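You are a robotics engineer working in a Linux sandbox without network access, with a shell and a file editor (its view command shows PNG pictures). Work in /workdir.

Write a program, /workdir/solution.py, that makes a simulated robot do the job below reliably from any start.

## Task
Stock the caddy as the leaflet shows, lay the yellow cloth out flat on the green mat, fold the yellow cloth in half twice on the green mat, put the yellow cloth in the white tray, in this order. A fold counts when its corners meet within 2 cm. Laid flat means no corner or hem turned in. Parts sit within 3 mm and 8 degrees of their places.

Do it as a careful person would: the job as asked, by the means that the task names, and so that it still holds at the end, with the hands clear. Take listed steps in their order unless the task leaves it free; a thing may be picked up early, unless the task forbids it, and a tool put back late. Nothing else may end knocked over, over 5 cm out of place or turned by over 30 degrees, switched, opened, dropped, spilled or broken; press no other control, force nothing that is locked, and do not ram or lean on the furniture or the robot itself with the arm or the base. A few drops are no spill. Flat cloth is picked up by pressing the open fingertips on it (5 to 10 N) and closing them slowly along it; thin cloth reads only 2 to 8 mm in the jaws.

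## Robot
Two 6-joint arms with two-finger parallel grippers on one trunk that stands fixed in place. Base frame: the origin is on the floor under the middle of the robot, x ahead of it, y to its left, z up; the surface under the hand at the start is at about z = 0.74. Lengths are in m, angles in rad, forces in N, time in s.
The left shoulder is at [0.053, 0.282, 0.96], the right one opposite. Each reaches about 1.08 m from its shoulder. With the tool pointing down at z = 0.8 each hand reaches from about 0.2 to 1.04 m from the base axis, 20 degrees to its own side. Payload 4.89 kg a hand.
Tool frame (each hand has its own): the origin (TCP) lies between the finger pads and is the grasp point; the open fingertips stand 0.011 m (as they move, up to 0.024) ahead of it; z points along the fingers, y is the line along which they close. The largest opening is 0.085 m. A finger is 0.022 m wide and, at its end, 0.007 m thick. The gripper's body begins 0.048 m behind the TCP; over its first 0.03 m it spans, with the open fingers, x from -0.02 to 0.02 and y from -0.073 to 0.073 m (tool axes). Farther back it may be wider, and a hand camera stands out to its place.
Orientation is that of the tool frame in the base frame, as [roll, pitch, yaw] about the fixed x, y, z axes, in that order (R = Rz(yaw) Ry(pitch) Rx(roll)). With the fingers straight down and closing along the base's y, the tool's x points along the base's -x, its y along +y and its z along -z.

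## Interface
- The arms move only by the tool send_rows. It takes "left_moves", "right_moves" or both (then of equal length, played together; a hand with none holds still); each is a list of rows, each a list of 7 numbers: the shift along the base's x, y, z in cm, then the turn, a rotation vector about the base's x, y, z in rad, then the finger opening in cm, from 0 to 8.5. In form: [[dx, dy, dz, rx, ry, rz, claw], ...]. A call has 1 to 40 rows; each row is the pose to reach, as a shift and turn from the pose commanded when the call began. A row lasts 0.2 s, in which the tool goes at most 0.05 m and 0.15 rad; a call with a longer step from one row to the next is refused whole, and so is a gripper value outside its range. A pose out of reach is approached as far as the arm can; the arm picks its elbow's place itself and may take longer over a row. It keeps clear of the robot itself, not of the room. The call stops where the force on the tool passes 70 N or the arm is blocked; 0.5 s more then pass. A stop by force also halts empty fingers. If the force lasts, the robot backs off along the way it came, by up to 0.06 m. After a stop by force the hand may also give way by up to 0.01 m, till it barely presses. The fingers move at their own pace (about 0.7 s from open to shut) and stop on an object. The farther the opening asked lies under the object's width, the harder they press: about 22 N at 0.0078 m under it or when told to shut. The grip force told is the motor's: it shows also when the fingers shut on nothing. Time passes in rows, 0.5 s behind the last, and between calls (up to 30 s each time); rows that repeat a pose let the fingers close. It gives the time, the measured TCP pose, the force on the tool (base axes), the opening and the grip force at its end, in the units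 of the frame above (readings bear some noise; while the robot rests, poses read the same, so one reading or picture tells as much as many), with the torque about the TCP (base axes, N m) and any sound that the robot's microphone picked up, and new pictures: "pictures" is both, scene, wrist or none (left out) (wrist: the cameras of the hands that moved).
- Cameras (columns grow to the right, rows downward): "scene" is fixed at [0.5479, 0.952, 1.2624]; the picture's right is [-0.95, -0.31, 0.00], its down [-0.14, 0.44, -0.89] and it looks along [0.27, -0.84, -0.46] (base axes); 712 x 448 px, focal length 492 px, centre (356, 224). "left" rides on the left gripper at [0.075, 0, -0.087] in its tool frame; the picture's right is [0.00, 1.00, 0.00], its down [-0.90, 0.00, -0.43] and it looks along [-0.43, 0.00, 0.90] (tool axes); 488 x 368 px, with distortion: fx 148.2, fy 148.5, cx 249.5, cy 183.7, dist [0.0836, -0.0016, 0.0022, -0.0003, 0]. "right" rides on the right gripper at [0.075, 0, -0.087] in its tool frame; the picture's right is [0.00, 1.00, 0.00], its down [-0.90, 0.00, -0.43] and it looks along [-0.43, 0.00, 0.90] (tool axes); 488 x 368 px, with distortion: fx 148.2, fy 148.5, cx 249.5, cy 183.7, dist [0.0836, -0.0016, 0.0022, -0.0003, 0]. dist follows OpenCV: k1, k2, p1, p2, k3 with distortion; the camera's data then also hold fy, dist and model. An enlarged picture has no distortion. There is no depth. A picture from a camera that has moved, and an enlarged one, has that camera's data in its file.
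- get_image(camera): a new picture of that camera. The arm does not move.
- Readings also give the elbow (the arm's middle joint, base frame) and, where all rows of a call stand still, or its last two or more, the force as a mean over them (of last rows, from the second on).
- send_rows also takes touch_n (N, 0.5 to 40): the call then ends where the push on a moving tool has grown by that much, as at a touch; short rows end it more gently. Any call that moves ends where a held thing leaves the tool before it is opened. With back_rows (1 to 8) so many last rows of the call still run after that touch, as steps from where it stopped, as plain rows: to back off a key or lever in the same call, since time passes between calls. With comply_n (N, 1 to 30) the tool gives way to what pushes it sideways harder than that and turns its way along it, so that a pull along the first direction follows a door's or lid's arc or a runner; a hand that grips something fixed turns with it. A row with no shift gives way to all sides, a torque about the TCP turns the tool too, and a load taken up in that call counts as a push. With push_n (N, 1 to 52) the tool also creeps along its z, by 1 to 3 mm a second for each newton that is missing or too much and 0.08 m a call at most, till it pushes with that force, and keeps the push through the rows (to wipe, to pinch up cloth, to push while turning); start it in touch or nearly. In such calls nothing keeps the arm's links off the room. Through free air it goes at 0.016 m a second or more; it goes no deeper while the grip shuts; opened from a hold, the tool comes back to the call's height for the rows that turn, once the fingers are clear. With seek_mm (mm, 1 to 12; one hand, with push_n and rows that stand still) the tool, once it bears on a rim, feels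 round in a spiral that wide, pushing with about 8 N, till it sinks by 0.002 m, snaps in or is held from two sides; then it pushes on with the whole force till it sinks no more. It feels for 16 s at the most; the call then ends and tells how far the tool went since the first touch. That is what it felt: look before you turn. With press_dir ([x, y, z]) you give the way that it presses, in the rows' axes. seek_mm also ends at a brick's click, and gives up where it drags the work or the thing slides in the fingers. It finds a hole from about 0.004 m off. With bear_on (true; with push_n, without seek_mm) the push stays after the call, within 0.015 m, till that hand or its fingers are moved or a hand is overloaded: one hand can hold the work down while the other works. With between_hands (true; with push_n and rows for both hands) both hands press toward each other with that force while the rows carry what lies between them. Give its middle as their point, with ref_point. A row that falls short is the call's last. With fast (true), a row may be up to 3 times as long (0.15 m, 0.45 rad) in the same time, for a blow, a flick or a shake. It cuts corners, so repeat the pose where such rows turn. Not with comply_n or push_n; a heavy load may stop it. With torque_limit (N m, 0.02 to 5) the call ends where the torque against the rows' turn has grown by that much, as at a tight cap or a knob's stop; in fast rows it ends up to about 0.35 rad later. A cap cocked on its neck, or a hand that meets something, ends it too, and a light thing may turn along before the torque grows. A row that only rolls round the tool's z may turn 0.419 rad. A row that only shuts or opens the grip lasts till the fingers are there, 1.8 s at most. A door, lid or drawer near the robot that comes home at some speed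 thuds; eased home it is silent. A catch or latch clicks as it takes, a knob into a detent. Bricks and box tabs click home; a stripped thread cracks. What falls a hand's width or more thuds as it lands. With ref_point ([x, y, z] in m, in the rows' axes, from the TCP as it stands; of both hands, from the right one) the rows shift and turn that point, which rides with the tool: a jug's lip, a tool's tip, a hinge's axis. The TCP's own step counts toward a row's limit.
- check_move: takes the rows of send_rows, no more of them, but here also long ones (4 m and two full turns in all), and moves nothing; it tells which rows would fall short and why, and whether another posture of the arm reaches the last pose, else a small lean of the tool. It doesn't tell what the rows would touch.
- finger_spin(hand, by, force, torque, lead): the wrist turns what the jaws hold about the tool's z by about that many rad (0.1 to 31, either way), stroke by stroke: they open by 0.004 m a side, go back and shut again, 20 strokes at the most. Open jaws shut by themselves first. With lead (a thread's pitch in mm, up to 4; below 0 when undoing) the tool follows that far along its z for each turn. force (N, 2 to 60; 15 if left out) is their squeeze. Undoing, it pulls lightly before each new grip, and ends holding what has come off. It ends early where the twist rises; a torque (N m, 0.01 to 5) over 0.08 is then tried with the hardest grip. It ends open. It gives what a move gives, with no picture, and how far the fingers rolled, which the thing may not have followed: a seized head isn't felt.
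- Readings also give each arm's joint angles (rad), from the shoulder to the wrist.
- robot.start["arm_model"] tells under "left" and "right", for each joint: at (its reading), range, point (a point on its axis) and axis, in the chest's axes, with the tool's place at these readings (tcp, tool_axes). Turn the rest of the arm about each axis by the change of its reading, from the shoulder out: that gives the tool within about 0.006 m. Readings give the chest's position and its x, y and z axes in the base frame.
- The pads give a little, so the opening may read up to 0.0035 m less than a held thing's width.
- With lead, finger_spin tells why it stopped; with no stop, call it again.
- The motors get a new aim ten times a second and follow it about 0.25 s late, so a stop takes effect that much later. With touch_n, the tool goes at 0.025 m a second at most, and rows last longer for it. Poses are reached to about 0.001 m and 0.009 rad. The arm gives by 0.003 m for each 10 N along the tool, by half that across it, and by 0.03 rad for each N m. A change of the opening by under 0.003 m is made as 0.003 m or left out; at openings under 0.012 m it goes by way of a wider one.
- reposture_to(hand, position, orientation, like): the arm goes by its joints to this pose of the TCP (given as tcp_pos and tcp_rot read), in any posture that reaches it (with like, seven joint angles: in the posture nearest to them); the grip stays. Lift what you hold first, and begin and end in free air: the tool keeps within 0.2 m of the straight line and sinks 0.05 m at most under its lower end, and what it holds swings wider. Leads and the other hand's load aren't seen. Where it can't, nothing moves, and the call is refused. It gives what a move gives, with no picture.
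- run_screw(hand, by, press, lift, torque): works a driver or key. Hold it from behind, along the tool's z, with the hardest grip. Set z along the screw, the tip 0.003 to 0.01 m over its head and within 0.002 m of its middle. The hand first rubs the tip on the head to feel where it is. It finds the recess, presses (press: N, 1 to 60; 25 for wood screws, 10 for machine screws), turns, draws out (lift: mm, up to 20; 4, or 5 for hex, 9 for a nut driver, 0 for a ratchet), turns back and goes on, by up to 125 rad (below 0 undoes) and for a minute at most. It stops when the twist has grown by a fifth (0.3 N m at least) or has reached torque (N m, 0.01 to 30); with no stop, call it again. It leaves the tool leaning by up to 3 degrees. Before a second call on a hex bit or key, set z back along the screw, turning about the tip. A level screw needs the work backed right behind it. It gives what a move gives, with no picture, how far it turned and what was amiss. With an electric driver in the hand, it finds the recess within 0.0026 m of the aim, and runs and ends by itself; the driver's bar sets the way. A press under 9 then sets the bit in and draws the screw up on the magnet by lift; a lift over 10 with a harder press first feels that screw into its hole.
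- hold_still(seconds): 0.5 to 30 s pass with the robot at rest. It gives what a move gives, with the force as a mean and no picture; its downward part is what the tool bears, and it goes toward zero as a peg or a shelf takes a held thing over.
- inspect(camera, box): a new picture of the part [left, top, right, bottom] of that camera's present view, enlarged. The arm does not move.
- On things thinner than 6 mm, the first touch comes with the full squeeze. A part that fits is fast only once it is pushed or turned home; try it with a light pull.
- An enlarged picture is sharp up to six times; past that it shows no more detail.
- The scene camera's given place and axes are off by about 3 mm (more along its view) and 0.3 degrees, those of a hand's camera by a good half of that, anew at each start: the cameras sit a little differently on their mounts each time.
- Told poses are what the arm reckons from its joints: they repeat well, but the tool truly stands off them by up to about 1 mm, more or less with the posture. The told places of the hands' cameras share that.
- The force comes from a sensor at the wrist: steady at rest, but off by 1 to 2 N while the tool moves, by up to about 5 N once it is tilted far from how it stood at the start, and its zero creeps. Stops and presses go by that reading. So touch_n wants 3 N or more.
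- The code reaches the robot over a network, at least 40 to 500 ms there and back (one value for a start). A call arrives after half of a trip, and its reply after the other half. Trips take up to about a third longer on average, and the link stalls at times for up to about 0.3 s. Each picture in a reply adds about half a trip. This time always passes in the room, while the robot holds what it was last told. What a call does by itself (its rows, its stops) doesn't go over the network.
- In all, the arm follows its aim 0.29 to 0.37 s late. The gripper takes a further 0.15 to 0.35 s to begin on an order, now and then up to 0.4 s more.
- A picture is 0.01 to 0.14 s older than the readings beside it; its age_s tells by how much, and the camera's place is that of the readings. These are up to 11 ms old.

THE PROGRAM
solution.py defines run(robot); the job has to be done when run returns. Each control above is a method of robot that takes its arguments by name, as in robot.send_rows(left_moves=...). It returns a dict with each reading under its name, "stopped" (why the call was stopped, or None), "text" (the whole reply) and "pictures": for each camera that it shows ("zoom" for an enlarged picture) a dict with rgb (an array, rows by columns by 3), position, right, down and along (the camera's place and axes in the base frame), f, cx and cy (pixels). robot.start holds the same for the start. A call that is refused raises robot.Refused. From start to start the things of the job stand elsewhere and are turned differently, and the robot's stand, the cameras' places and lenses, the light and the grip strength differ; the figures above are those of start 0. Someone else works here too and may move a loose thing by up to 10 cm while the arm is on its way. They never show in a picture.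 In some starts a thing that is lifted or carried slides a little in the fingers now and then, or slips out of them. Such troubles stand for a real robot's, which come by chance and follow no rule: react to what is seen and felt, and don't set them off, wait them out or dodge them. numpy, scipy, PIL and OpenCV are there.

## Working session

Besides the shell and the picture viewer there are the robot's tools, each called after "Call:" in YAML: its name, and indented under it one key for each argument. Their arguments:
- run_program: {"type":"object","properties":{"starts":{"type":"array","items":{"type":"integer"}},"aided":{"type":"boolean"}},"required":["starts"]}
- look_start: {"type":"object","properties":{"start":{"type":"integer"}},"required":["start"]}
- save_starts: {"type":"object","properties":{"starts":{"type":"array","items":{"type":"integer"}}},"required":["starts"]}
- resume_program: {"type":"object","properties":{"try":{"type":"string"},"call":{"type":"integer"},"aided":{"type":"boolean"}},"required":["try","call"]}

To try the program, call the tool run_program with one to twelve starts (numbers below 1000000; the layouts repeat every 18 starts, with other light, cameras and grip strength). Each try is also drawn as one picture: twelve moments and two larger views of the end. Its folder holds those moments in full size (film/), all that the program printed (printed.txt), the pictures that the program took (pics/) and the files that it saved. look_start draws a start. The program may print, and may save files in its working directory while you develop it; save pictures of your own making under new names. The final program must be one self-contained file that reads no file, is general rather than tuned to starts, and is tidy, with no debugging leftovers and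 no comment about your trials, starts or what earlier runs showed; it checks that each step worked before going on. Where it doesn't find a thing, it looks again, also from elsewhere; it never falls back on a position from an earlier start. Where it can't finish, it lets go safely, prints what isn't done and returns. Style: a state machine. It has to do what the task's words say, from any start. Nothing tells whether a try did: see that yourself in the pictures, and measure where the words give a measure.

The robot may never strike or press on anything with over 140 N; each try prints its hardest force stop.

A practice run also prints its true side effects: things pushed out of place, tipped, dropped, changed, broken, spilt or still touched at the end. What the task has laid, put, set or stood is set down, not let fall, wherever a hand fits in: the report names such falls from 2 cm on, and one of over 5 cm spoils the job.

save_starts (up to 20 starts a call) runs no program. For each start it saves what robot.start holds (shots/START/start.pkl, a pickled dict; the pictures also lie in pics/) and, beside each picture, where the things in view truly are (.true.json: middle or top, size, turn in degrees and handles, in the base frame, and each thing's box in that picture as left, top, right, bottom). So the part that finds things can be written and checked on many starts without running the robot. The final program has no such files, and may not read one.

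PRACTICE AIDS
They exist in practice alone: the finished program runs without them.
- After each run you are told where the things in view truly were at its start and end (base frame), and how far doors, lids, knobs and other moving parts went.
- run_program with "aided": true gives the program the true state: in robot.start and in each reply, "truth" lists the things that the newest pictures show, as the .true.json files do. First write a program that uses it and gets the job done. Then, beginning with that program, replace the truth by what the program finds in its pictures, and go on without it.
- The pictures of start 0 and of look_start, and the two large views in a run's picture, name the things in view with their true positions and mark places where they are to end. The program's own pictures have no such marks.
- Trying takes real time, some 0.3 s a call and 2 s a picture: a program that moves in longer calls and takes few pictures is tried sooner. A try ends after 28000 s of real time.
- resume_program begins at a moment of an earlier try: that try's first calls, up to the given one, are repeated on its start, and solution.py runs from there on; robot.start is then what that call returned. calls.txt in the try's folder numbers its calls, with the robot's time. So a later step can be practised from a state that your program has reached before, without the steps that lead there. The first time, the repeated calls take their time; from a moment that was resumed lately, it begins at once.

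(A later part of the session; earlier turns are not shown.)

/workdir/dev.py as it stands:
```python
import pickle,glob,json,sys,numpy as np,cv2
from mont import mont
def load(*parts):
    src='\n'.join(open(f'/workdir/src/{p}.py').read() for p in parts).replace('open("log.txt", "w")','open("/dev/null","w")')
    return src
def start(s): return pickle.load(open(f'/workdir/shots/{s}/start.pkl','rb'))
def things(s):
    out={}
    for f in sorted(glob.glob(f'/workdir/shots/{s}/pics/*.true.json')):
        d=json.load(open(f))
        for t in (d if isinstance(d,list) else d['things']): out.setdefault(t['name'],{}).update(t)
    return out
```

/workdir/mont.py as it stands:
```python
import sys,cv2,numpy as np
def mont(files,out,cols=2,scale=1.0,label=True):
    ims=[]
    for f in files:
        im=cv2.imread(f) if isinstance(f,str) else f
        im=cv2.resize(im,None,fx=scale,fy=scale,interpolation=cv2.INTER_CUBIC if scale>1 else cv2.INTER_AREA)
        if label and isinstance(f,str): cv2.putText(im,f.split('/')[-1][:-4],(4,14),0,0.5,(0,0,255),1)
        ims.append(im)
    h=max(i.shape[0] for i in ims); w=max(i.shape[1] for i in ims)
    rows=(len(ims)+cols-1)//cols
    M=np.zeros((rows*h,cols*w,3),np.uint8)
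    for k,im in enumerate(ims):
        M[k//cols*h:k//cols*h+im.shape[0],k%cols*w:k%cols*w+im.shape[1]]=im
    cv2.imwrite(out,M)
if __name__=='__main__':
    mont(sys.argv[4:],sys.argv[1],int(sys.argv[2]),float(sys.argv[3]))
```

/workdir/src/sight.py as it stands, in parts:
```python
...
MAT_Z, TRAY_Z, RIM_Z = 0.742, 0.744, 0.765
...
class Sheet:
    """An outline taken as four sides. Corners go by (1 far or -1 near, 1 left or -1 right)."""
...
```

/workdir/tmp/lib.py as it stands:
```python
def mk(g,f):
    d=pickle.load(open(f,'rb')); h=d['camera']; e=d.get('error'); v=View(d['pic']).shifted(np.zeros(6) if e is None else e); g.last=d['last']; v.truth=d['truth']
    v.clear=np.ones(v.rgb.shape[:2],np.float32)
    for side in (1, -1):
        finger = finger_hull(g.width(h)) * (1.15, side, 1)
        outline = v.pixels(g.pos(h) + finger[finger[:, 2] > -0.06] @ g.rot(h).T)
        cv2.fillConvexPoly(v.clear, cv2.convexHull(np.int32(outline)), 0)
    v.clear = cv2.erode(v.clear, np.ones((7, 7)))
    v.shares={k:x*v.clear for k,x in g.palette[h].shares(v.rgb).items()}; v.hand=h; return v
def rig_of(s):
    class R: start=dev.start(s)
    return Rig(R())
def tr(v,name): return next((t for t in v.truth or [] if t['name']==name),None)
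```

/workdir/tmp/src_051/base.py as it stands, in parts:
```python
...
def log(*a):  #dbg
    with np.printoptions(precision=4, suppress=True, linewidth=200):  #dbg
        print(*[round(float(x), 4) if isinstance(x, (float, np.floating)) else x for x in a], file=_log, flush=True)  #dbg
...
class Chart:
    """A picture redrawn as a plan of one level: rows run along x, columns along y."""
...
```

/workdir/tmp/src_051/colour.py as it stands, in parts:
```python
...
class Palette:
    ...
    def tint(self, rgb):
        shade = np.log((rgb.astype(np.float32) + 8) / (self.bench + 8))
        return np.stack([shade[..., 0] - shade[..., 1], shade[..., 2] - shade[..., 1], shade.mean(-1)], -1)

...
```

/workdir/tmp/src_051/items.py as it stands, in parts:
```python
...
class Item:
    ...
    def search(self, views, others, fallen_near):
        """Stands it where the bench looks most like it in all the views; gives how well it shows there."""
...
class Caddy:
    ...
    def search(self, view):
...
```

View /workdir/tmp/m.png

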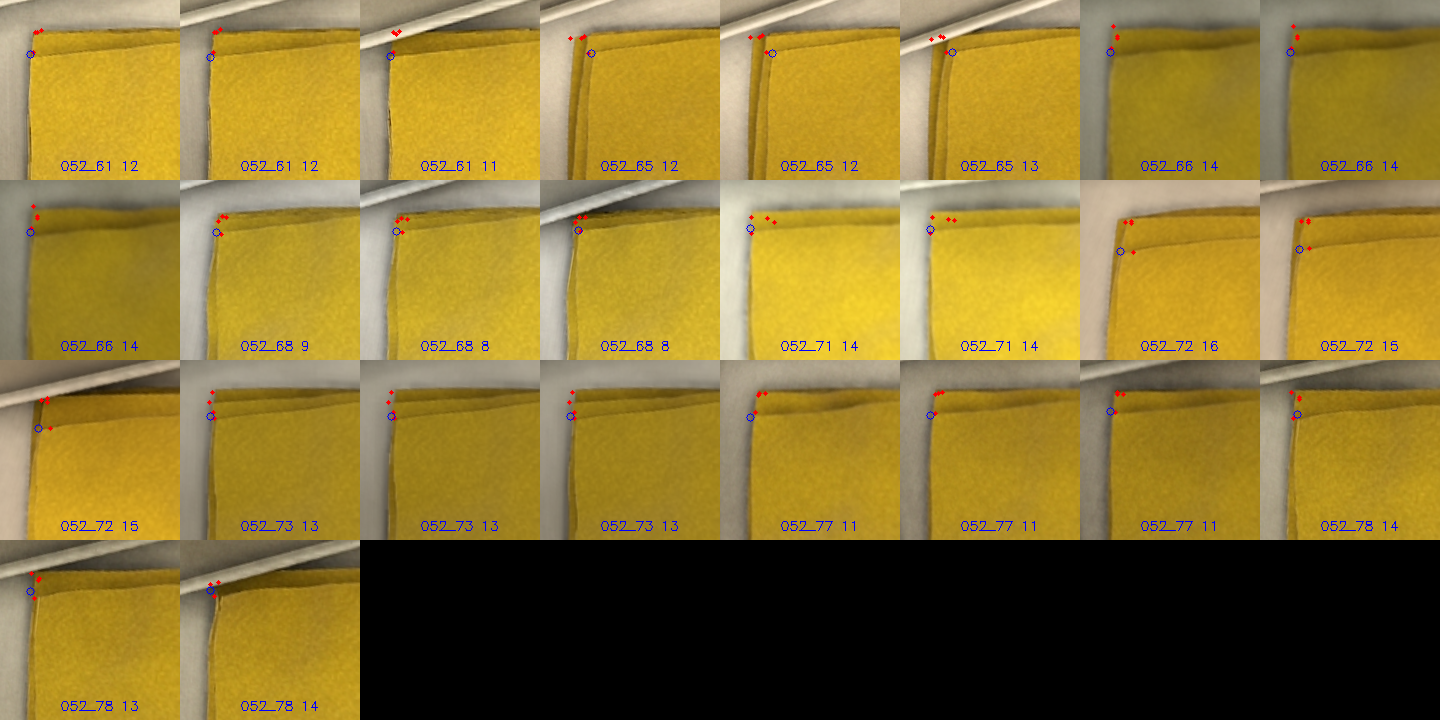

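```bash
cd /workdir && for s in 63 65 67 74; do echo "== $s"; grep -E '^(SHEET|OVER|EDGE|SPAN|PINCH|RES (flat|fold2|fold1|wiped)|STRAY|STATE (fold|check))' runs/052_start$s/log.txt | tail -17 | cut -c1-190; done; cat tmp/nth.py; python3 tmp/fa.py 052 61,63,65,66,67,68,71,72,73,74,77,78
```

```text
== 63
SPAN 0.2714 True
STATE check_flat 482.1
RES flat [293, 295, 296, 296, 414, 420] [[1.015, -0.116, 0.745], [0.719, -0.118, 0.743], [0.714, 0.177, 0.743], [1.01, 0.177, 0.746]] 1.0 0.749
SHEET Sheet([0.868 0.032] L[292. 300. 295. 296.] a[88, 88, 93, 91] g[1.3 2.1 2.7 0.5] r0.8)
STRAY [0.0176]
STATE fold_once 490.8
PINCH {'left': 0.0024, 'right': 0.0024}
SPAN F 0.2768
STATE fold_twice 535.9
RES fold1 [15, 36, 279, 294, 295, 310] [[0.913, 0.122, 0.746], [0.928, 0.123, 0.743], [0.634, 0.137, 0.74], [0.619, 0.106, 0.731]] 0.53 0.756
SHEET Sheet([0.777 0.057] L[144. 303. 157. 298.] a[85, 92, 98, 96] g[ 1.6  1.9 10.6  5.1] r2.8)
STRAY [0.0515]
OVER [0.0183 0.0199]
EDGE {'left': 0.0016, 'right': 0.0024} 1.1 0.0
STATE check_folds 574.2
RES fold2 [13, 13, 16, 26, 33, 38] [[0.91, 0.123, 0.745], [0.926, 0.123, 0.743], [0.918, 0.133, 0.746], [0.931, 0.097, 0.744]] 0.27 0.766
SHEET Sheet([0.858 0.055] L[166. 147. 152. 148.] a[89, 102, 84, 90] g[ 3.2 10.   0.7  0.5] r2.1)
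== 65
SHEET Sheet([ 0.815 -0.02 ] L[298. 300. 300. 297.] a[97, 91, 92, 86] g[4.4 2.6 4.  0.6] r0.7)
STRAY [0.0265]
STATE fold_once 279.1
PINCH {'left': 0.0025, 'right': 0.0025}
SPAN F 0.2812
STATE fold_twice 317.3
RES fold1 [4, 28, 274, 277, 294, 297] [[0.868, 0.072, 0.744], [0.847, 0.067, 0.762], [0.572, 0.071, 0.726], [0.575, 0.069, 0.726]] 0.51 0.762
SHEET Sheet([ 0.72  -0.001] L[149. 295. 148. 292.] a[85, 89, 99, 89] g[1.1 2.2 5.2 2.2] r0.8)
STRAY [0.0261]
OVER [0.0195 0.0177]
EDGE {'left': 0.0025, 'right': 0.0025} 1.1 0.0
STATE check_folds 352.9
RES fold2 [4, 5, 6, 7, 7, 8] [[0.866, 0.072, 0.743], [0.867, 0.07, 0.747], [0.867, 0.076, 0.749], [0.863, 0.075, 0.75]] 0.27 0.755
SHEET Sheet([0.793 0.002] L[155. 155. 153. 148.] a[92, 90, 93, 93] g[4.1 1.1 3.2 1.9] r0.5)
STRAY [0.0202]
STATE check_tray 405.9
STRAY [0.0248]
== 67
SPAN 0.2722 True
STATE check_flat 250.2
RES flat [294, 294, 295, 295, 416, 417] [[1.017, 0.168, 0.743], [1.011, -0.127, 0.747], [0.717, -0.12, 0.743], [0.723, 0.175, 0.743]] 1.0 0.748
SHEET Sheet([0.867 0.024] L[294. 298. 294. 294.] a[85, 92, 91, 96] g[2.5 4.5 2.6 1.3] r0.7)
STRAY [0.0278]
STATE fold_once 258.5
PINCH {'left': 0.0022, 'right': 0.0022}
SPAN F 0.2767
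STATE fold_twice 293.1
RES fold1 [2, 6, 287, 289, 291, 293] [[0.624, 0.116, 0.725], [0.912, 0.119, 0.748], [0.916, 0.116, 0.745], [0.626, 0.116, 0.725]] 0.52 0.75
SHEET Sheet([0.77  0.044] L[148. 294. 146. 289.] a[83, 87, 101, 96] g[1.8 1.8 9.1 2.3] r0.6)
STRAY [0.0251]
OVER [0.0215 0.0167]
EDGE {'left': 0.003, 'right': 0.003} 1.1 0.0
STATE check_folds 329.8
RES fold2 [3, 3, 25, 26, 26, 28] [[0.937, 0.12, 0.745], [0.909, 0.12, 0.744], [0.911, 0.118, 0.743], [0.935, 0.122, 0.746]] 0.28 0.76
SHEET Sheet([0.859 0.046] L[152. 158. 151. 155.] a[89, 91, 93, 88] g[2.3 3.  2.9 0.7] r0.6)
== 74
PINCH {'right': 0.0032}
EDGE {'left': 0.0018} 1.35 0
SPAN PC 0.3488
EDGE {'right': 0.0021} 1.45 0.0066
SPAN 0.2614 True
EDGE {'left': 0.0018} 1.45 0.0009
SPAN 0.2709 True
STATE check_flat 256.2
RES flat [291, 291, 292, 294, 410, 416] [[0.661, -0.17, 0.743], [0.952, -0.173, 0.749], [0.961, 0.118, 0.743], [0.669, 0.124, 0.753]] 0.99 0.753
SHEET Sheet([ 0.806 -0.025] L[289. 296. 294. 294.] a[92, 92, 100, 87] g[1.4 0.8 3.9 0.7] r0.6)
STRAY [0.0247]
STATE fold_once 264.9
PINCH {'left': 0.0024, 'right': 0.0024}
SPAN F 0.2759
STATE fold_twice 301.9
RES fold1 [10, 12, 270, 274, 279, 283] [[0.862, 0.069, 0.743], [0.857, 0.066, 0.751], [0.58, 0.07, 0.715], [0.59, 0.065, 0.712]] 0.5 0.754
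SHEET Sheet([ 0.717 -0.004] L[164. 274. 125. 283.] a[87, 94, 94, 3] g[15.   3.4  3.3  0.9] r14.3)
# nth.py run width cols starts tag:n,tag:n : n-th picture of each tag
import sys,glob,pickle,cv2,numpy as np
sys.path.insert(0,'.')
from mont import mont
run,W,cols=sys.argv[1],int(sys.argv[2]),int(sys.argv[3]); ims=[]
tags=[t.split(':') for t in sys.argv[5].split(',')]
for s in sys.argv[4].split(','):
    fs=sorted(glob.glob(f'runs/{run}_start{s}/z*.pkl'),key=lambda f:int(f.split('/')[-1][1:].split('_')[0])); tg=[f.split('/')[-1].split('_',1)[1][:-4] for f in fs]
    for t,n in tags:
        L=[f for f,g in zip(fs,tg) if g==t]
        try: f=L[int(n)]
        except IndexError: ims.append(np.zeros((int(W*0.762),W,3),np.uint8)); continue
        im=pickle.load(open(f,'rb'))['pic']['rgb'][:,:,::-1].copy()
        if im.shape[1]>500: im=im[:,62:650]
        im=cv2.resize(im,(W,int(W*0.762)),interpolation=cv2.INTER_AREA)
        cv2.putText(im,f"{s} {f.split('/')[-1][1:-4]}",(3,14),0,0.45,(0,0,255),1); ims.append(im)
mont(ims,'tmp/m.png',cols,1.0)
61 len294 tofar148 drift0.7 len295 tofar147 drift0.4 | top-bottom near [-3.  3.  1.] far [-5.  1.  1.] ['0.0024', '0.002'] SPAN F 0.2792
63 len296 tofar140 drift1.0 len296 tofar143 drift0.0 | top-bottom near [-15. -31.  -9.] far [-15.  -1.   3.] ['0.0024', '0.0024'] SPAN F 0.2768
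65 len299 tofar145 drift0.4 len294 tofar143 drift0.2 | top-bottom near [-3.  2.  0.] far [-21.  -5.  18.] ['0.0025', '0.0025'] SPAN F 0.2812
66 len293 tofar143 drift-0.4 len298 tofar146 drift-1.1 | top-bottom near [-9.  0.  6.] far [-1.  1.  0.] ['0.0025', '0.0019'] SPAN F 0.2797
67 len294 tofar143 drift-0.1 len294 tofar147 drift0.5 | top-bottom near [-2.  0.  0.] far [-4.  3.  3.] ['0.0022', '0.0022'] SPAN F 0.2767
68 len293 tofar147 drift-0.1 len295 tofar144 drift-0.5 | top-bottom near [-3.  8.  2.] far [-2.  0.  2.] ['0.0023', '0.0023'] SPAN F 0.2774
71 len298 tofar146 drift-0.5 len297 tofar146 drift0.6 | top-bottom near [-8. -1.  1.] far [-2. -2.  2.] ['0.0025', '0.0025'] SPAN F 0.2786
72 len295 tofar141 drift0.3 len297 tofar146 drift-1.1 | top-bottom near [-3.  0.  4.] far [-3.  2.  1.] ['0.0023', '0.0023'] SPAN F 0.2795
73 len299 tofar150 drift-0.2 len297 tofar149 drift0.8 | top-bottom near [-3.  3.  0.] far [-4.  1.  2.] ['0.0024', '0.0024'] SPAN F 0.2765
74 len292 tofar152 drift0.2 len291 tofar147 drift0.6 | top-bottom near [-10.   5.   3.] far [-5. -3.  8.] ['0.0024', '0.0024'] SPAN F 0.2759
77 len294 tofar144 drift-1.5 len297 tofar145 drift0.6 | top-bottom near [-4.  7.  2.] far [-4. -1.  2.] ['0.0025', '0.0025'] SPAN F 0.2792
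78 len298 tofar146 drift-0.3 len295 tofar148 drift-0.2 | top-bottom near [-5.  1.  3.] far [-2.  1.  2.] ['0.0024', '0.0024'] SPAN F 0.2791
```

```bash
cd /workdir && python3 tmp/nth.py 052 300 5 63,67,74,65 flat:-1,fold1:-1,under:-1,grip:-1,fold2:-1; grep -n -A32 'STATE fold_twice' runs/052_start67/log.txt | cut -c1-200
```

```text
274:STATE fold_twice 293.1
275-  #183 t=296.1 r:[0.549, -0.4007, 1.022] F[0.1, 0.7, -1.0] w0.0851 g0.0
276-  #184 t=298.4 l:[0.7314, 0.0272, 1.0633] F[-0.4, 0.6, 0.8] w0.0851 g0.0
277-  #185 zoom left 
278-   cloth [2, 6, 287, 289, 291, 293] [[0.624, 0.116, 0.725], [0.912, 0.119, 0.748], [0.916, 0.116, 0.745], [0.626, 0.116, 0.725]] 0.52 0.75
279-  #186 t=299.8 l:[0.7315, 0.0272, 1.0634] F[-0.4, 0.7, 0.9] w0.0851 g0.0
280-  #187 zoom left fold1
281-   cloth [2, 6, 287, 289, 291, 293] [[0.624, 0.116, 0.725], [0.912, 0.119, 0.748], [0.916, 0.116, 0.745], [0.626, 0.116, 0.725]] 0.52 0.75
282-RES fold1 [2, 6, 287, 289, 291, 293] [[0.624, 0.116, 0.725], [0.912, 0.119, 0.748], [0.916, 0.116, 0.745], [0.626, 0.116, 0.725]] 0.52 0.75
283-SHEET Sheet([0.77  0.044] L[148. 294. 146. 289.] a[83, 87, 101, 96] g[1.8 1.8 9.1 2.3] r0.6)
284-STRAY [0.0251]
285-OVER [0.0215 0.0167]
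286-  #188 t=302.9 l:[0.5942, 0.1979, 0.9234] F[-0.1, 1.0, 1.2] w0.0851 g0.0
287-  #189 t=307.3 l:[0.5679, 0.1351, 0.8386] F[-1.6, 0.8, 1.4] w0.0659 g0.1 r:[0.5682, -0.0448, 0.8384] F[-0.9, 0.6, 0.0] w0.0651 g0.2
288-  #190 t=310.3 l:[0.6357, 0.103, 0.7293] F[-1.9, -0.9, 1.0] w0.0659 g0.0 r:[0.6355, -0.0129, 0.7304] F[-2.4, 1.2, 0.2] w0.0651 g0.0
289-  #191 zoom left under
290-   cloth [2, 6, 287, 289, 291, 293] [[0.624, 0.116, 0.725], [0.912, 0.119, 0.748], [0.916, 0.116, 0.745], [0.626, 0.116, 0.725]] 0.52 0.75
291-  #192 zoom right under
292-   cloth [2, 6, 287, 289, 291, 293] [[0.624, 0.116, 0.725], [0.912, 0.119, 0.748], [0.916, 0.116, 0.745], [0.626, 0.116, 0.725]] 0.52 0.75
293-  #193 t=313.3 l:[0.6309, 0.1036, 0.7662] F[-1.2, -1.1, 0.7] w0.0548 g0.0 r:[0.6317, -0.0137, 0.7653] F[-2.0, 1.1, -0.1] w0.0551 g0.1
294-  #194 t=314.6 l:[0.6178, 0.1059, 0.7561] F[-1.4, -1.1, 1.3] w0.0118 g0.0 r:[0.6183, -0.0148, 0.7562] F[-2.2, 1.2, 0.1] w0.0115 g0.0
295-  #195 t=316.0 l:[0.6176, 0.105, 0.7548] F[-0.8, -1.0, 7.5] w0.003 g22.5 r:[0.6161, -0.0161, 0.7538] F[-2.0, 2.2, 4.9] w0.003 g23.0
296-  #196 zoom left grip
297-   cloth [5, 6, 288, 292, 293, 297] [[0.619, 0.113, 0.755], [0.911, 0.119, 0.748], [0.916, 0.117, 0.745], [0.623, 0.115, 0.752]] 0.53 0.755
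298-  #197 zoom right grip
299-   cloth [5, 6, 288, 292, 293, 297] [[0.619, 0.114, 0.755], [0.911, 0.119, 0.748], [0.916, 0.117, 0.745], [0.623, 0.115, 0.752]] 0.53 0.755
300-  #198 t=317.4 l:[0.6151, 0.1069, 0.7774] F[-1.8, -1.6, 0.5] w0.003 g22.8 r:[0.6162, -0.0158, 0.7783] F[-2.1, 1.7, 0.3] w0.003 g22.8
301-EDGE {'left': 0.003, 'right': 0.003} 1.1 0.0
302-  #199 t=318.9 l:[0.6517, 0.1071, 0.8385] F[-1.4, -0.9, 1.1] w0.003 g23.0 r:[0.6521, -0.0162, 0.8384] F[-1.3, 2.1, -0.7] w0.003 g22.6
303-  #200 t=320.9 l:[0.7298, 0.1084, 0.8891] F[-1.7, -0.4, 0.7] w0.003 g22.8 r:[0.7311, -0.0155, 0.8897] F[-0.8, 2.0, -0.7] w0.003 g22.9
304-  #201 t=322.6 l:[0.8083, 0.1094, 0.8803] F[-1.1, 0.2, 1.7] w0.003 g23.2 r:[0.8108, -0.014, 0.8803] F[0.3, 0.3, -1.0] w0.003 g22.8
305-  #202 t=324.3 l:[0.8616, 0.1094, 0.8151] F[-0.9, 0.2, 1.0] w0.003 g22.7 r:[0.8648, -0.0145, 0.815] F[-0.5, 0.5, -1.3] w0.003 g23.3
306-  #203 t=325.9 l:[0.8882, 0.1107, 0.7773] F[-1.1, -0.3, 1.9] w0.003 g22.6 r:[0.89, -0.014, 0.7776] F[-0.6, 0.7, -0.3] w0.003 g22.5
```

View /workdir/tmp/m.png

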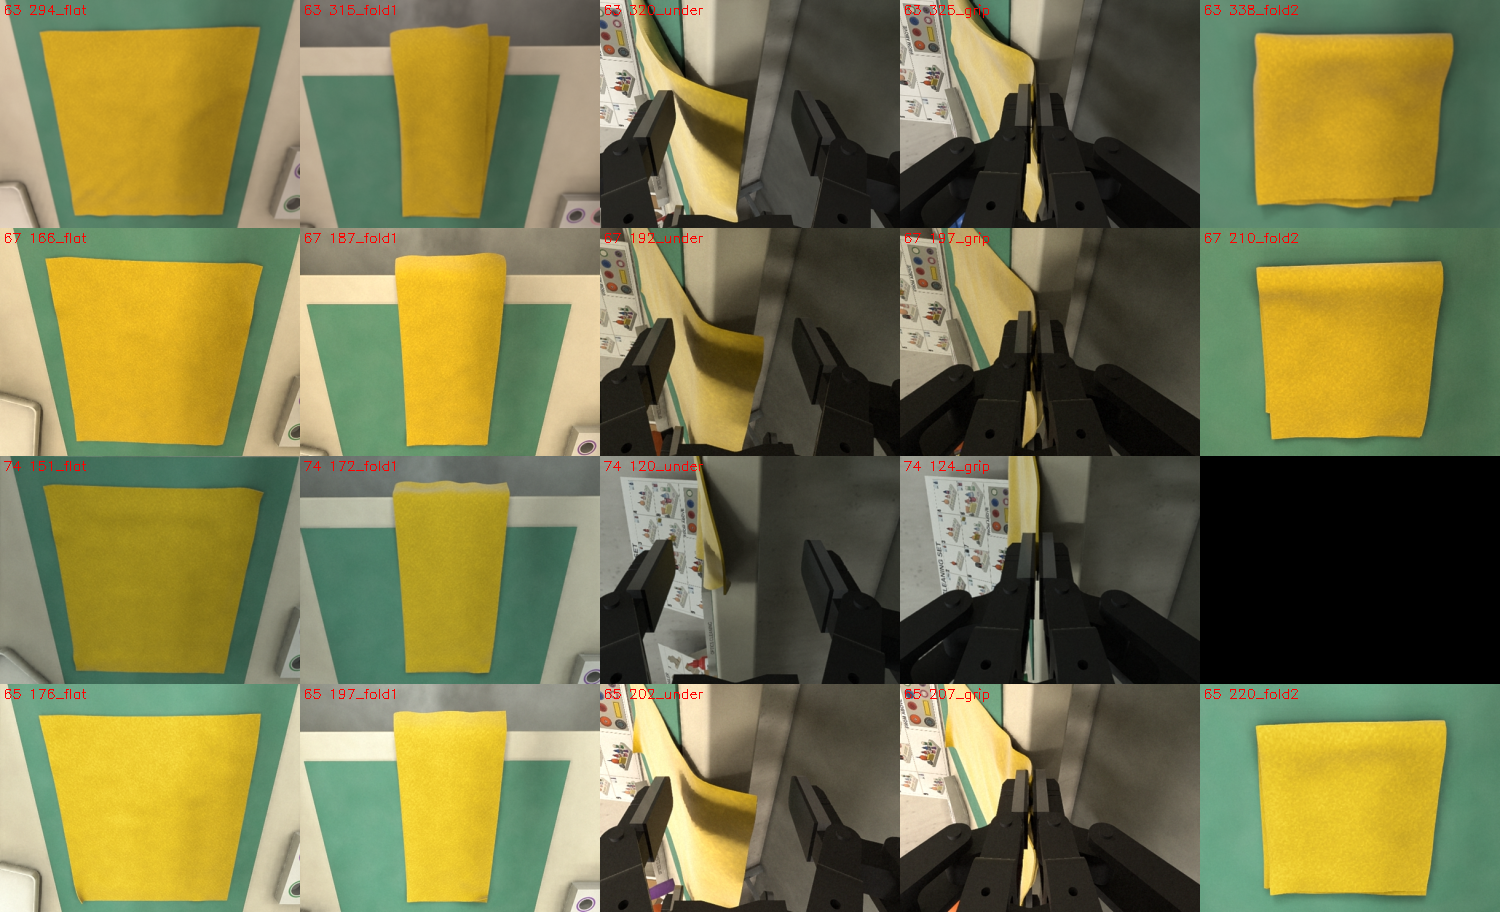

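```bash
cd /workdir && grep -A48 'STATE fold_twice' runs/052_start67/log.txt | tail -17| cut -c1-200; cat > tmp/ov.py <<'EOF'
import sys,glob,re,numpy as np
np.set_printoptions(precision=0,suppress=True,linewidth=220,floatmode='fixed')
num=lambda s:[float(x) for x in re.findall(r'-?\d+\.?\d*',s)]
rows=[]
for run in sys.argv[1].split(','):
  for f in sorted(glob.glob(f'runs/{run}_start*/log.txt')):
    L=open(f).read(); edge=num(re.search('BENCH[^{]*',L)[0])[2]
    for part in L.split('STATE fold_twice')[1:]:
        m1=re.search(r'RES fold1 \[.*?\] (\[\[.*?\]\])',part); m2=re.search(r'RES fold2 \[.*?\] (\[\[.*?\]\])',part.split('STATE recover')[0]); o=re.search(r'OVER.*',part); e=re.search('EDGE.*}',part)
        if not(m1 and m2 and o and e): continue
        a,b=np.array(eval(m1[1])),np.array(eval(m2[1])); near=a[:,0]<0.75
        sh=num(re.search('SHEET.*',part)[0]); farx=sh[0]+(sh[3]+sh[5])/4000
        ov=np.array(num(o[0]))*1000
        d=(b[near,0].mean()-b[~near,0].mean())*1000
        print(f[5:-8].replace('start','').ljust(8),'ov',ov,'arc %3.0f'%((0.297-(farx-edge))*1000),'L %d %d'%(sh[3],sh[5]),'z %.3f'%a[near,2].mean(),'w',np.array(num(e[0]))*1e4,'botmove %3.0f'%((b[~near,0].mean()-a[~near,0].mean())*1000),'top-bot %4.0f'%d, 'dy %3.0f'%((b[near,1].mean()-b[~near,1].mean())*1000))
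        rows.append((ov.mean(),(0.297-(farx-edge))*1000,d))
EOF
python3 tmp/ov.py 050,051,052
```

```text
  #203 t=325.9 l:[0.8882, 0.1107, 0.7773] F[-1.1, -0.3, 1.9] w0.003 g22.6 r:[0.89, -0.014, 0.7776] F[-0.6, 0.7, -0.3] w0.003 g22.5
  #204 t=327.1 l:[0.8963, 0.1103, 0.7767] F[-0.9, -0.1, 0.4] w0.0178 g0.0 r:[0.898, -0.0146, 0.7771] F[0.0, 0.7, -1.0] w0.0178 g0.1
  #205 t=329.8 l:[0.924, 0.1111, 0.8468] F[-0.5, 0.0, 0.3] w0.0178 g0.0 r:[0.9252, -0.0158, 0.8461] F[-0.4, 0.5, -0.6] w0.0178 g0.1
STATE check_folds 329.8
  #206 t=333.1 r:[0.5494, -0.3993, 1.0231] F[0.1, 0.9, 0.0] w0.0851 g0.1
  #207 t=336.5 l:[0.811, 0.0278, 1.0632] F[-0.2, -0.2, 1.3] w0.0851 g0.1
  #208 zoom left 
   cloth [3, 3, 25, 26, 26, 28] [[0.937, 0.12, 0.745], [0.909, 0.12, 0.744], [0.911, 0.118, 0.743], [0.935, 0.122, 0.746]] 0.28 0.76
  #209 t=337.9 l:[0.8111, 0.0278, 1.0633] F[-0.1, 0.9, 0.9] w0.0851 g0.0
  #210 zoom left fold2
   cloth [3, 3, 25, 26, 26, 28] [[0.937, 0.12, 0.745], [0.909, 0.12, 0.744], [0.911, 0.118, 0.743], [0.935, 0.122, 0.746]] 0.28 0.76
RES fold2 [3, 3, 25, 26, 26, 28] [[0.937, 0.12, 0.745], [0.909, 0.12, 0.744], [0.911, 0.118, 0.743], [0.935, 0.122, 0.746]] 0.28 0.76
SHEET Sheet([0.859 0.046] L[152. 158. 151. 155.] a[89, 91, 93, 88] g[2.3 3.  2.9 0.7] r0.6)
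FAIL check_folds the cloth doesn't lie as it should
  #211 zoom scene fail
   cloth [3, 3, 25, 26, 26, 28] [[0.937, 0.12, 0.745], [0.909, 0.12, 0.744], [0.911, 0.118, 0.743], [0.935, 0.122, 0.746]] 0.28 0.76
STATE recover 337.9
050_31   ov [21. 19.] arc  24 L 294 292 z 0.726 w [24. 24.] botmove  -2 top-bot    0 dy   4
050_33   ov [20. 18.] arc  20 L 296 295 z 0.730 w [27. 27.] botmove  -4 top-bot   -1 dy   4
050_34   ov [20. 16.] arc  18 L 298 295 z 0.738 w [23. 23.] botmove  -2 top-bot   -1 dy   4
050_34   ov [20. 16.] arc  18 L 299 294 z 0.734 w [23. 23.] botmove  -2 top-bot    6 dy   1
050_35   ov [22. 22.] arc  25 L 295 294 z 0.726 w [24. 32.] botmove  -3 top-bot    8 dy   7
050_36   ov [18. 17.] arc  22 L 292 294 z 0.736 w [28. 25.] botmove  -4 top-bot    2 dy   7
050_37   ov [14. 13.] arc  12 L 299 299 z 0.736 w [29. 29.] botmove  -3 top-bot   11 dy   2
050_41   ov [21. 16.] arc  13 L 309 296 z 0.744 w [22. 25.] botmove   2 top-bot  -54 dy -28
050_42   ov [17. 15.] arc  24 L 289 288 z 0.726 w [24. 96.] botmove  -2 top-bot    2 dy   6
050_44   ov [21. 18.] arc  21 L 297 295 z 0.740 w [23. 23.] botmove  -2 top-bot   -3 dy   8
050_46   ov [21. 15.] arc  24 L 293 288 z 0.726 w [ 24. 108.] botmove  -2 top-bot   -2 dy   6
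051_32   ov [22. 17.] arc  22 L 297 292 z 0.740 w [23. 23.] botmove  -1 top-bot    5 dy   7
051_43   ov [22. 17.] arc  19 L 302 293 z 0.730 w [24. 32.] botmove  -3 top-bot   -9 dy   9
051_45   ov [18. 16.] arc  19 L 295 294 z 0.732 w [28. 24.] botmove  -2 top-bot    2 dy   4
051_47   ov [22. 16.] arc  24 L 294 291 z 0.738 w [29. 24.] botmove  -3 top-bot   17 dy   5
051_52   ov [20. 18.] arc  26 L 292 290 z 0.726 w [32. 32.] botmove   3 top-bot    0 dy   7
051_53   ov [23. 21.] arc  23 L 298 295 z 0.730 w [25. 25.] botmove  -2 top-bot    4 dy   3
051_54   ov [20. 16.] arc  24 L 295 287 z 0.730 w [25. 25.] botmove  -2 top-bot    3 dy   5
051_56   ov [19. 22.] arc  23 L 292 298 z 0.726 w [112. 107.] botmove  -1 top-bot    5 dy   1
051_59   ov [23. 15.] arc  24 L 296 290 z 0.738 w [24. 24.] botmove  -3 top-bot    4 dy   9
051_60   ov [20. 18.] arc  22 L 295 293 z 0.735 w [26. 23.] botmove  -3 top-bot    4 dy   7
051_64   ov [15. 20.] arc  21 L 290 295 z 0.727 w [32. 24.] botmove   0 top-bot   12 dy   5
052_61   ov [21. 18.] arc  20 L 297 295 z 0.738 w [24. 24.] botmove   1 top-bot   -6 dy   7
052_63   ov [18. 20.] arc  15 L 303 298 z 0.736 w [16. 24.] botmove  -3 top-bot    7 dy  -8
052_65   ov [20. 18.] arc  22 L 295 292 z 0.726 w [25. 25.] botmove   9 top-bot   -2 dy   4
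052_66   ov [18. 19.] arc  26 L 288 292 z 0.725 w [25. 25.] botmove  -0 top-bot    9 dy   6
052_67   ov [22. 17.] arc  25 L 294 289 z 0.725 w [30. 30.] botmove  -4 top-bot   26 dy   2
052_68   ov [21. 16.] arc  21 L 296 292 z 0.738 w [23. 23.] botmove  -2 top-bot   -1 dy   5
052_71   ov [19. 16.] arc  22 L 293 293 z 0.734 w [25. 25.] botmove   0 top-bot    5 dy  10
052_72   ov [18. 15.] arc  18 L 296 295 z 0.733 w [23. 23.] botmove  -1 top-bot    4 dy   4
052_73   ov [18. 19.] arc  25 L 290 291 z 0.727 w [24. 24.] botmove  -3 top-bot    2 dy   3
052_77   ov [23. 18.] arc  24 L 296 292 z 0.737 w [28. 25.] botmove  -2 top-bot    4 dy   3
052_78   ov [20. 18.] arc  23 L 292 292 z 0.726 w [24. 24.] botmove  -1 top-bot    1 dy   6
```

```bash
cd /workdir && grep -A40 'STATE even_corners' runs/052_start71/log.txt | grep -v '   cloth' | cut -c1-330; grep -B12 'FAIL third' runs/052_start63/log.txt | cut -c1-200
```

```text
STATE even_corners 400.1
  #211 t=402.3 r:[0.8889, -0.2197, 0.9521] F[0.8, 0.8, 0.4] w0.0853 g0.1
  #212 zoom right even
INNER 
INNER 8:0.081 18:0.012
RES even [5, 8, 10, 12, 13, 14] [[0.872, -0.277, 0.745], [0.876, -0.278, 0.747], [0.864, -0.278, 0.746], [0.865, -0.286, 0.752]] 0.26 0.767
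EVEN Sheet([ 0.949 -0.34 ] L[151. 151. 152. 135.] a[84, 103, 92, 95] g[1.6 3.9 3.5 2. ] r2.7) 0.0 0.0097
  #213 t=405.4 r:[0.8941, -0.3028, 0.7824] F[-0.1, 0.2, 0.4] w0.0 g20.2
  #214 t=407.7 r:[0.8942, -0.3029, 0.7731] F[0.6, -0.3, 2.9] w0.0 g20.3
DRAG [ 0.8943 -0.3028  0.7496] [-0.0013  0.0066]
  #215 t=409.2 r:[0.8931, -0.2966, 0.7727] F[0.7, -1.3, 4.4] w0.0 g19.9
  #216 t=410.6 r:[0.8923, -0.2965, 0.8513] F[-0.3, 0.3, -0.2] w0.0 g19.9
  #217 t=412.5 r:[0.8897, -0.2196, 0.9522] F[0.6, 0.8, 0.2] w0.0853 g0.3
  #218 zoom right even
INNER 
INNER 8:0.091 18:0.011 25:0.012
RES even [4, 8, 10, 11, 13, 14] [[0.872, -0.271, 0.745], [0.875, -0.271, 0.747], [0.864, -0.271, 0.746], [0.864, -0.279, 0.752]] 0.26 0.766
EVEN Sheet([ 0.947 -0.335] L[151. 150. 152. 139.] a[82, 101, 92, 95] g[2.4 2.7 2.9 2.2] r2.8) 0.0 0.0104
  #219 t=415.6 r:[0.8924, -0.2976, 0.7821] F[0.2, 0.1, 0.3] w0.0 g20.7
  #220 t=417.9 r:[0.8924, -0.2977, 0.7715] F[0.0, -0.2, 0.1] w0.0 g21.1
DRAG [ 0.8924 -0.2978  0.748 ] [-0.0012  0.0073]
  #221 t=419.1 r:[0.8947, -0.2971, 0.7783] F[0.3, -0.7, 0.0] w0.0068 g22.8 stops so far: 1, the hardest at 70 N stopped in row 2 (right hand): the force on the tool passed its limit at 70 N (the readings are from after the stop); the commanded pose is now the me
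  #222 t=420.5 r:[0.8948, -0.2971, 0.8586] F[0.4, 0.0, -0.5] w0.0 g20.5 stops so far: 1, the hardest at 70 N
FAIL even_corners the cloth slipped from the right hand
  #223 zoom scene fail
STATE recover 420.5
SPAN 0.2487 True
  #114 zoom scene hangright
   cloth [62, 218, 251, 270, 289, 392] [[0.756, -0.137, 1.092], [0.747, 0.133, 1.092], [0.743, -0.083, 1.12], [0.738, -0.17, 0.844]] 0.18 1.12
  #115 t=204.4 l:[0.9584, -0.0238, 0.7937] F[-2.0, -0.6, -0.9] w0.002 g31.0 r:[0.7705, -0.1925, 0.7932] F[0.5, 0.2, 2.4] w0.002 g30.2
  #116 t=206.0 l:[0.9584, -0.0238, 0.7937] F[-1.5, -0.1, -0.8] w0.0296 g0.1
  #117 t=207.5 l:[0.949, -0.0085, 0.8891] F[-1.4, -0.4, -0.5] w0.03 g0.1
  #118 t=210.5 l:[0.5471, 0.0518, 0.8923] F[-0.4, 0.0, -1.4] w0.0852 g0.0
  #119 zoom left trailleft
   cloth [142, 145, 235, 246, 276, 364] [[0.766, -0.195, 0.791], [0.977, -0.019, 0.77], [0.745, -0.056, 0.757], [0.613, -0.005, 0.76]] 0.43 0.791
overhang 0.0166 -0.0005 C([0.624 0.008] a51 b7.7 f10.7)
CORNER C([0.624 0.008] a51 b7.7 f10.7) 0.2341
  #120 t=212.8 r:[0.8209, -0.2555, 0.793] F[0.0, 0.4, 1.9] w0.002 g31.7
FAIL third_corner the third corner doesn't trail open
```

```bash
cd /workdir && grep -A24 'STATE fold_once' runs/052_start63/log.txt | grep -v '   cloth' | cut -c1-250; cat > tmp/y74.py <<'EOF'
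import sys; sys.path.insert(0,'.')
import dev,glob,pickle,re
exec(dev.load('base','colour','sight'))
exec(open('tmp/lib.py').read())
g=rig_of(0); f='runs/052_start74/z172_fold1.pkl'
L=open('runs/052_start74/log.txt').read(); b=re.findall(r'PALETTE 1 \[(.*?)\]',L)[-1]; g.palette['left'].bench=np.float32(b.split())
v=mk(g,f); c=Chart(v,(0.55,-0.1),(0.88,0.1),MAT_Z); t=g.palette['left'].tint(c.rgb)
np.set_printoptions(precision=2,suppress=True,linewidth=200)
for x in range(20,60,3): print(x,t[x,60],t[x,100],t[x,140])
EOF
python3 tmp/y74.py; python3 - <<'EOF'
import re,glob
for f in sorted(glob.glob('/workdir/runs/052*/log.txt')):
    L=open(f).read()
    m=re.search(r'RES even (\[.*?\]).*\nEVEN Sheet.*g\[(.*?)\].*\) (\S+) (\S+)',L)
    if m: print(f[14:25],m[1],m[2].split()[2],'%.1f'%(1000*(float(m[3])**2+float(m[4])**2)**.5-float(m[2].split()[2])))
EOF
```

```text
STATE fold_once 490.8
  #295 t=494.6 l:[0.8682, 0.1791, 0.9231] F[0.2, -0.2, 0.2] w0.0852 g0.0 r:[0.8711, -0.1147, 0.9234] F[-0.1, -0.2, 0.3] w0.0852 g0.0
  #296 t=496.5 l:[0.8687, 0.1658, 0.7748] F[0.1, -0.2, -0.1] w0.0444 g0.0 r:[0.8716, -0.1017, 0.7745] F[-0.8, -0.3, 0.7] w0.044 g0.1
  #297 t=498.3 l:[0.8688, 0.1659, 0.7652] F[-0.6, 0.8, 9.2] w0.0448 g0.9 r:[0.872, -0.1017, 0.7657] F[-1.5, -0.8, 9.1] w0.0444 g1.3
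  #298 t=500.8 l:[0.8694, 0.1653, 0.7673] F[0.4, -0.9, 7.7] w0.0268 g2.5 r:[0.8718, -0.1013, 0.7675] F[-2.0, -0.3, 8.4] w0.0268 g3.6
  #299 t=507.4 l:[0.8696, 0.1652, 0.7678] F[0.9, -0.8, 7.6] w0.012 g2.2 r:[0.8715, -0.1014, 0.768] F[-2.3, 1.0, 6.9] w0.0128 g2.4
  #300 t=514.1 l:[0.8697, 0.1652, 0.7677] F[0.9, -0.3, 7.4] w0.0024 g27.6 r:[0.8716, -0.1015, 0.7679] F[-3.4, 0.7, 7.0] w0.0068 g4.2
  #301 t=516.0 l:[0.868, 0.1657, 0.7873] F[0.0, 0.2, -0.7] w0.0024 g27.8 r:[0.872, -0.1019, 0.7886] F[0.4, 0.0, -0.1] w0.0024 g31.1
PINCH {'left': 0.0024, 'right': 0.0024}
  #302 t=518.0 l:[0.8506, 0.1632, 0.9454] F[0.0, -0.2, -1.2] w0.0024 g27.7 r:[0.8496, -0.0992, 0.9457] F[0.0, -0.3, 0.0] w0.0024 g31.1
  #303 t=519.5 l:[0.8502, 0.1662, 0.9455] F[-0.4, -0.4, -0.6] w0.0024 g27.7 r:[0.8503, -0.1033, 0.9451] F[0.2, 0.3, -0.1] w0.0024 g30.5
  #304 t=521.0 l:[0.85, 0.1704, 0.9455] F[-0.2, -1.8, -0.6] w0.0024 g27.1 r:[0.8498, -0.1062, 0.9463] F[-0.3, 2.2, 0.1] w0.0024 g30.6
SPAN F 0.2768
  #305 t=523.3 l:[0.6724, 0.1298, 0.9458] F[1.0, -0.6, -0.9] w0.0024 g27.4 r:[0.8674, -0.0662, 0.9449] F[-0.8, 0.7, -0.2] w0.0024 g30.8
  #306 t=526.2 l:[0.6311, 0.1368, 0.9353] F[2.6, -0.8, -0.9] w0.0024 g27.0 r:[0.9016, 0.1319, 0.9325] F[-1.4, -0.4, 2.2] w0.0024 g30.3
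  #307 t=529.9 l:[0.6321, -0.0229, 0.7756] F[0.6, 0.4, -1.6] w0.0024 g27.8 r:[0.9086, -0.0239, 0.776] F[0.5, -0.2, 3.0] w0.0024 g31.1
  #308 t=531.6 l:[0.6321, -0.0228, 0.7755] F[0.9, 0.2, -1.3] w0.0204 g0.0 r:[0.9086, -0.0238, 0.776] F[1.0, -0.6, 3.0] w0.0204 g0.1
  #309 t=533.0 l:[0.6324, -0.0483, 0.8698] F[1.3, 0.5, -2.0] w0.0204 g0.1 r:[0.9085, -0.0495, 0.87] F[0.7, -1.0, 2.9] w0.0204 g0.0
  #310 t=535.9 l:[0.6718, 0.1293, 0.9653] F[-0.4, -0.7, -0.9] w0.0204 g0.1 r:[0.8672, -0.0663, 0.9651] F[0.0, -0.7, 0.3] w0.0204 g0.0
STATE fold_twice 535.9
  #311 t=539.0 r:[0.5496, -0.4003, 1.0232] F[0.1, 0.0, 0.2] w0.0852 g0.0
  #312 t=541.4 l:[0.7328, 0.0314, 1.0635] F[-0.4, 0.6, -0.9] w0.0852 g0.1
  #313 zoom left 
  #314 t=543.1 l:[0.7328, 0.0316, 1.0634] F[-0.2, 0.3, -0.8] w0.0852 g0.0
20 [-0.07  0.07 -0.03] [-0.06  0.07 -0.3 ] [-0.06  0.07 -0.32]
23 [-0.07  0.07 -0.06] [-0.07  0.07 -0.28] [-0.07  0.07 -0.33]
26 [ 0.03 -0.26  0.  ] [ 0.05 -0.27  0.06] [-0.05  0.05 -0.34]
29 [ 0.1  -0.63  0.02] [ 0.07 -0.38  0.09] [ 0.05 -0.23  0.1 ]
32 [ 0.07 -0.39  0.07] [ 0.07 -0.34  0.1 ] [ 0.07 -0.35  0.05]
35 [ 0.06 -0.32  0.1 ] [ 0.09 -0.61  0.01] [ 0.09 -0.61 -0.01]
38 [ 0.11 -0.9  -0.06] [ 0.11 -0.99 -0.13] [ 0.11 -0.99 -0.16]
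41 [ 0.11 -1.19 -0.16] [ 0.11 -1.22 -0.21] [ 0.11 -1.21 -0.22]
44 [ 0.11 -1.22 -0.17] [ 0.11 -1.22 -0.21] [ 0.13 -1.28 -0.26]
47 [ 0.11 -1.26 -0.23] [ 0.1  -1.22 -0.24] [ 0.11 -1.25 -0.26]
50 [ 0.12 -1.25 -0.26] [ 0.11 -1.25 -0.22] [ 0.11 -1.27 -0.27]
53 [ 0.12 -1.22 -0.23] [ 0.12 -1.27 -0.27] [ 0.12 -1.32 -0.34]
56 [ 0.11 -1.25 -0.23] [ 0.12 -1.22 -0.23] [ 0.11 -1.26 -0.28]
59 [ 0.12 -1.25 -0.26] [ 0.11 -1.27 -0.24] [ 0.12 -1.28 -0.33]
052_start61 [2, 2, 3, 10, 11, 12] 3.6 10.0
052_start65 [3, 8, 8, 8, 9, 13] 6.1 9.7
052_start66 [2, 6, 6, 11, 13, 14] 2.5 8.7
052_start68 [3, 4, 5, 7, 9, 10] 6.5 6.0
052_start71 [5, 8, 10, 12, 13, 14] 3.5 6.2
052_start72 [1, 4, 5, 15, 16, 16] 8.7 13.0
052_start73 [4, 5, 6, 8, 10, 14] 3.5 9.9
052_start77 [3, 4, 4, 10, 12, 12] 4.9 9.2
052_start78 [2, 5, 6, 13, 13, 14] 3.7 9.2
```

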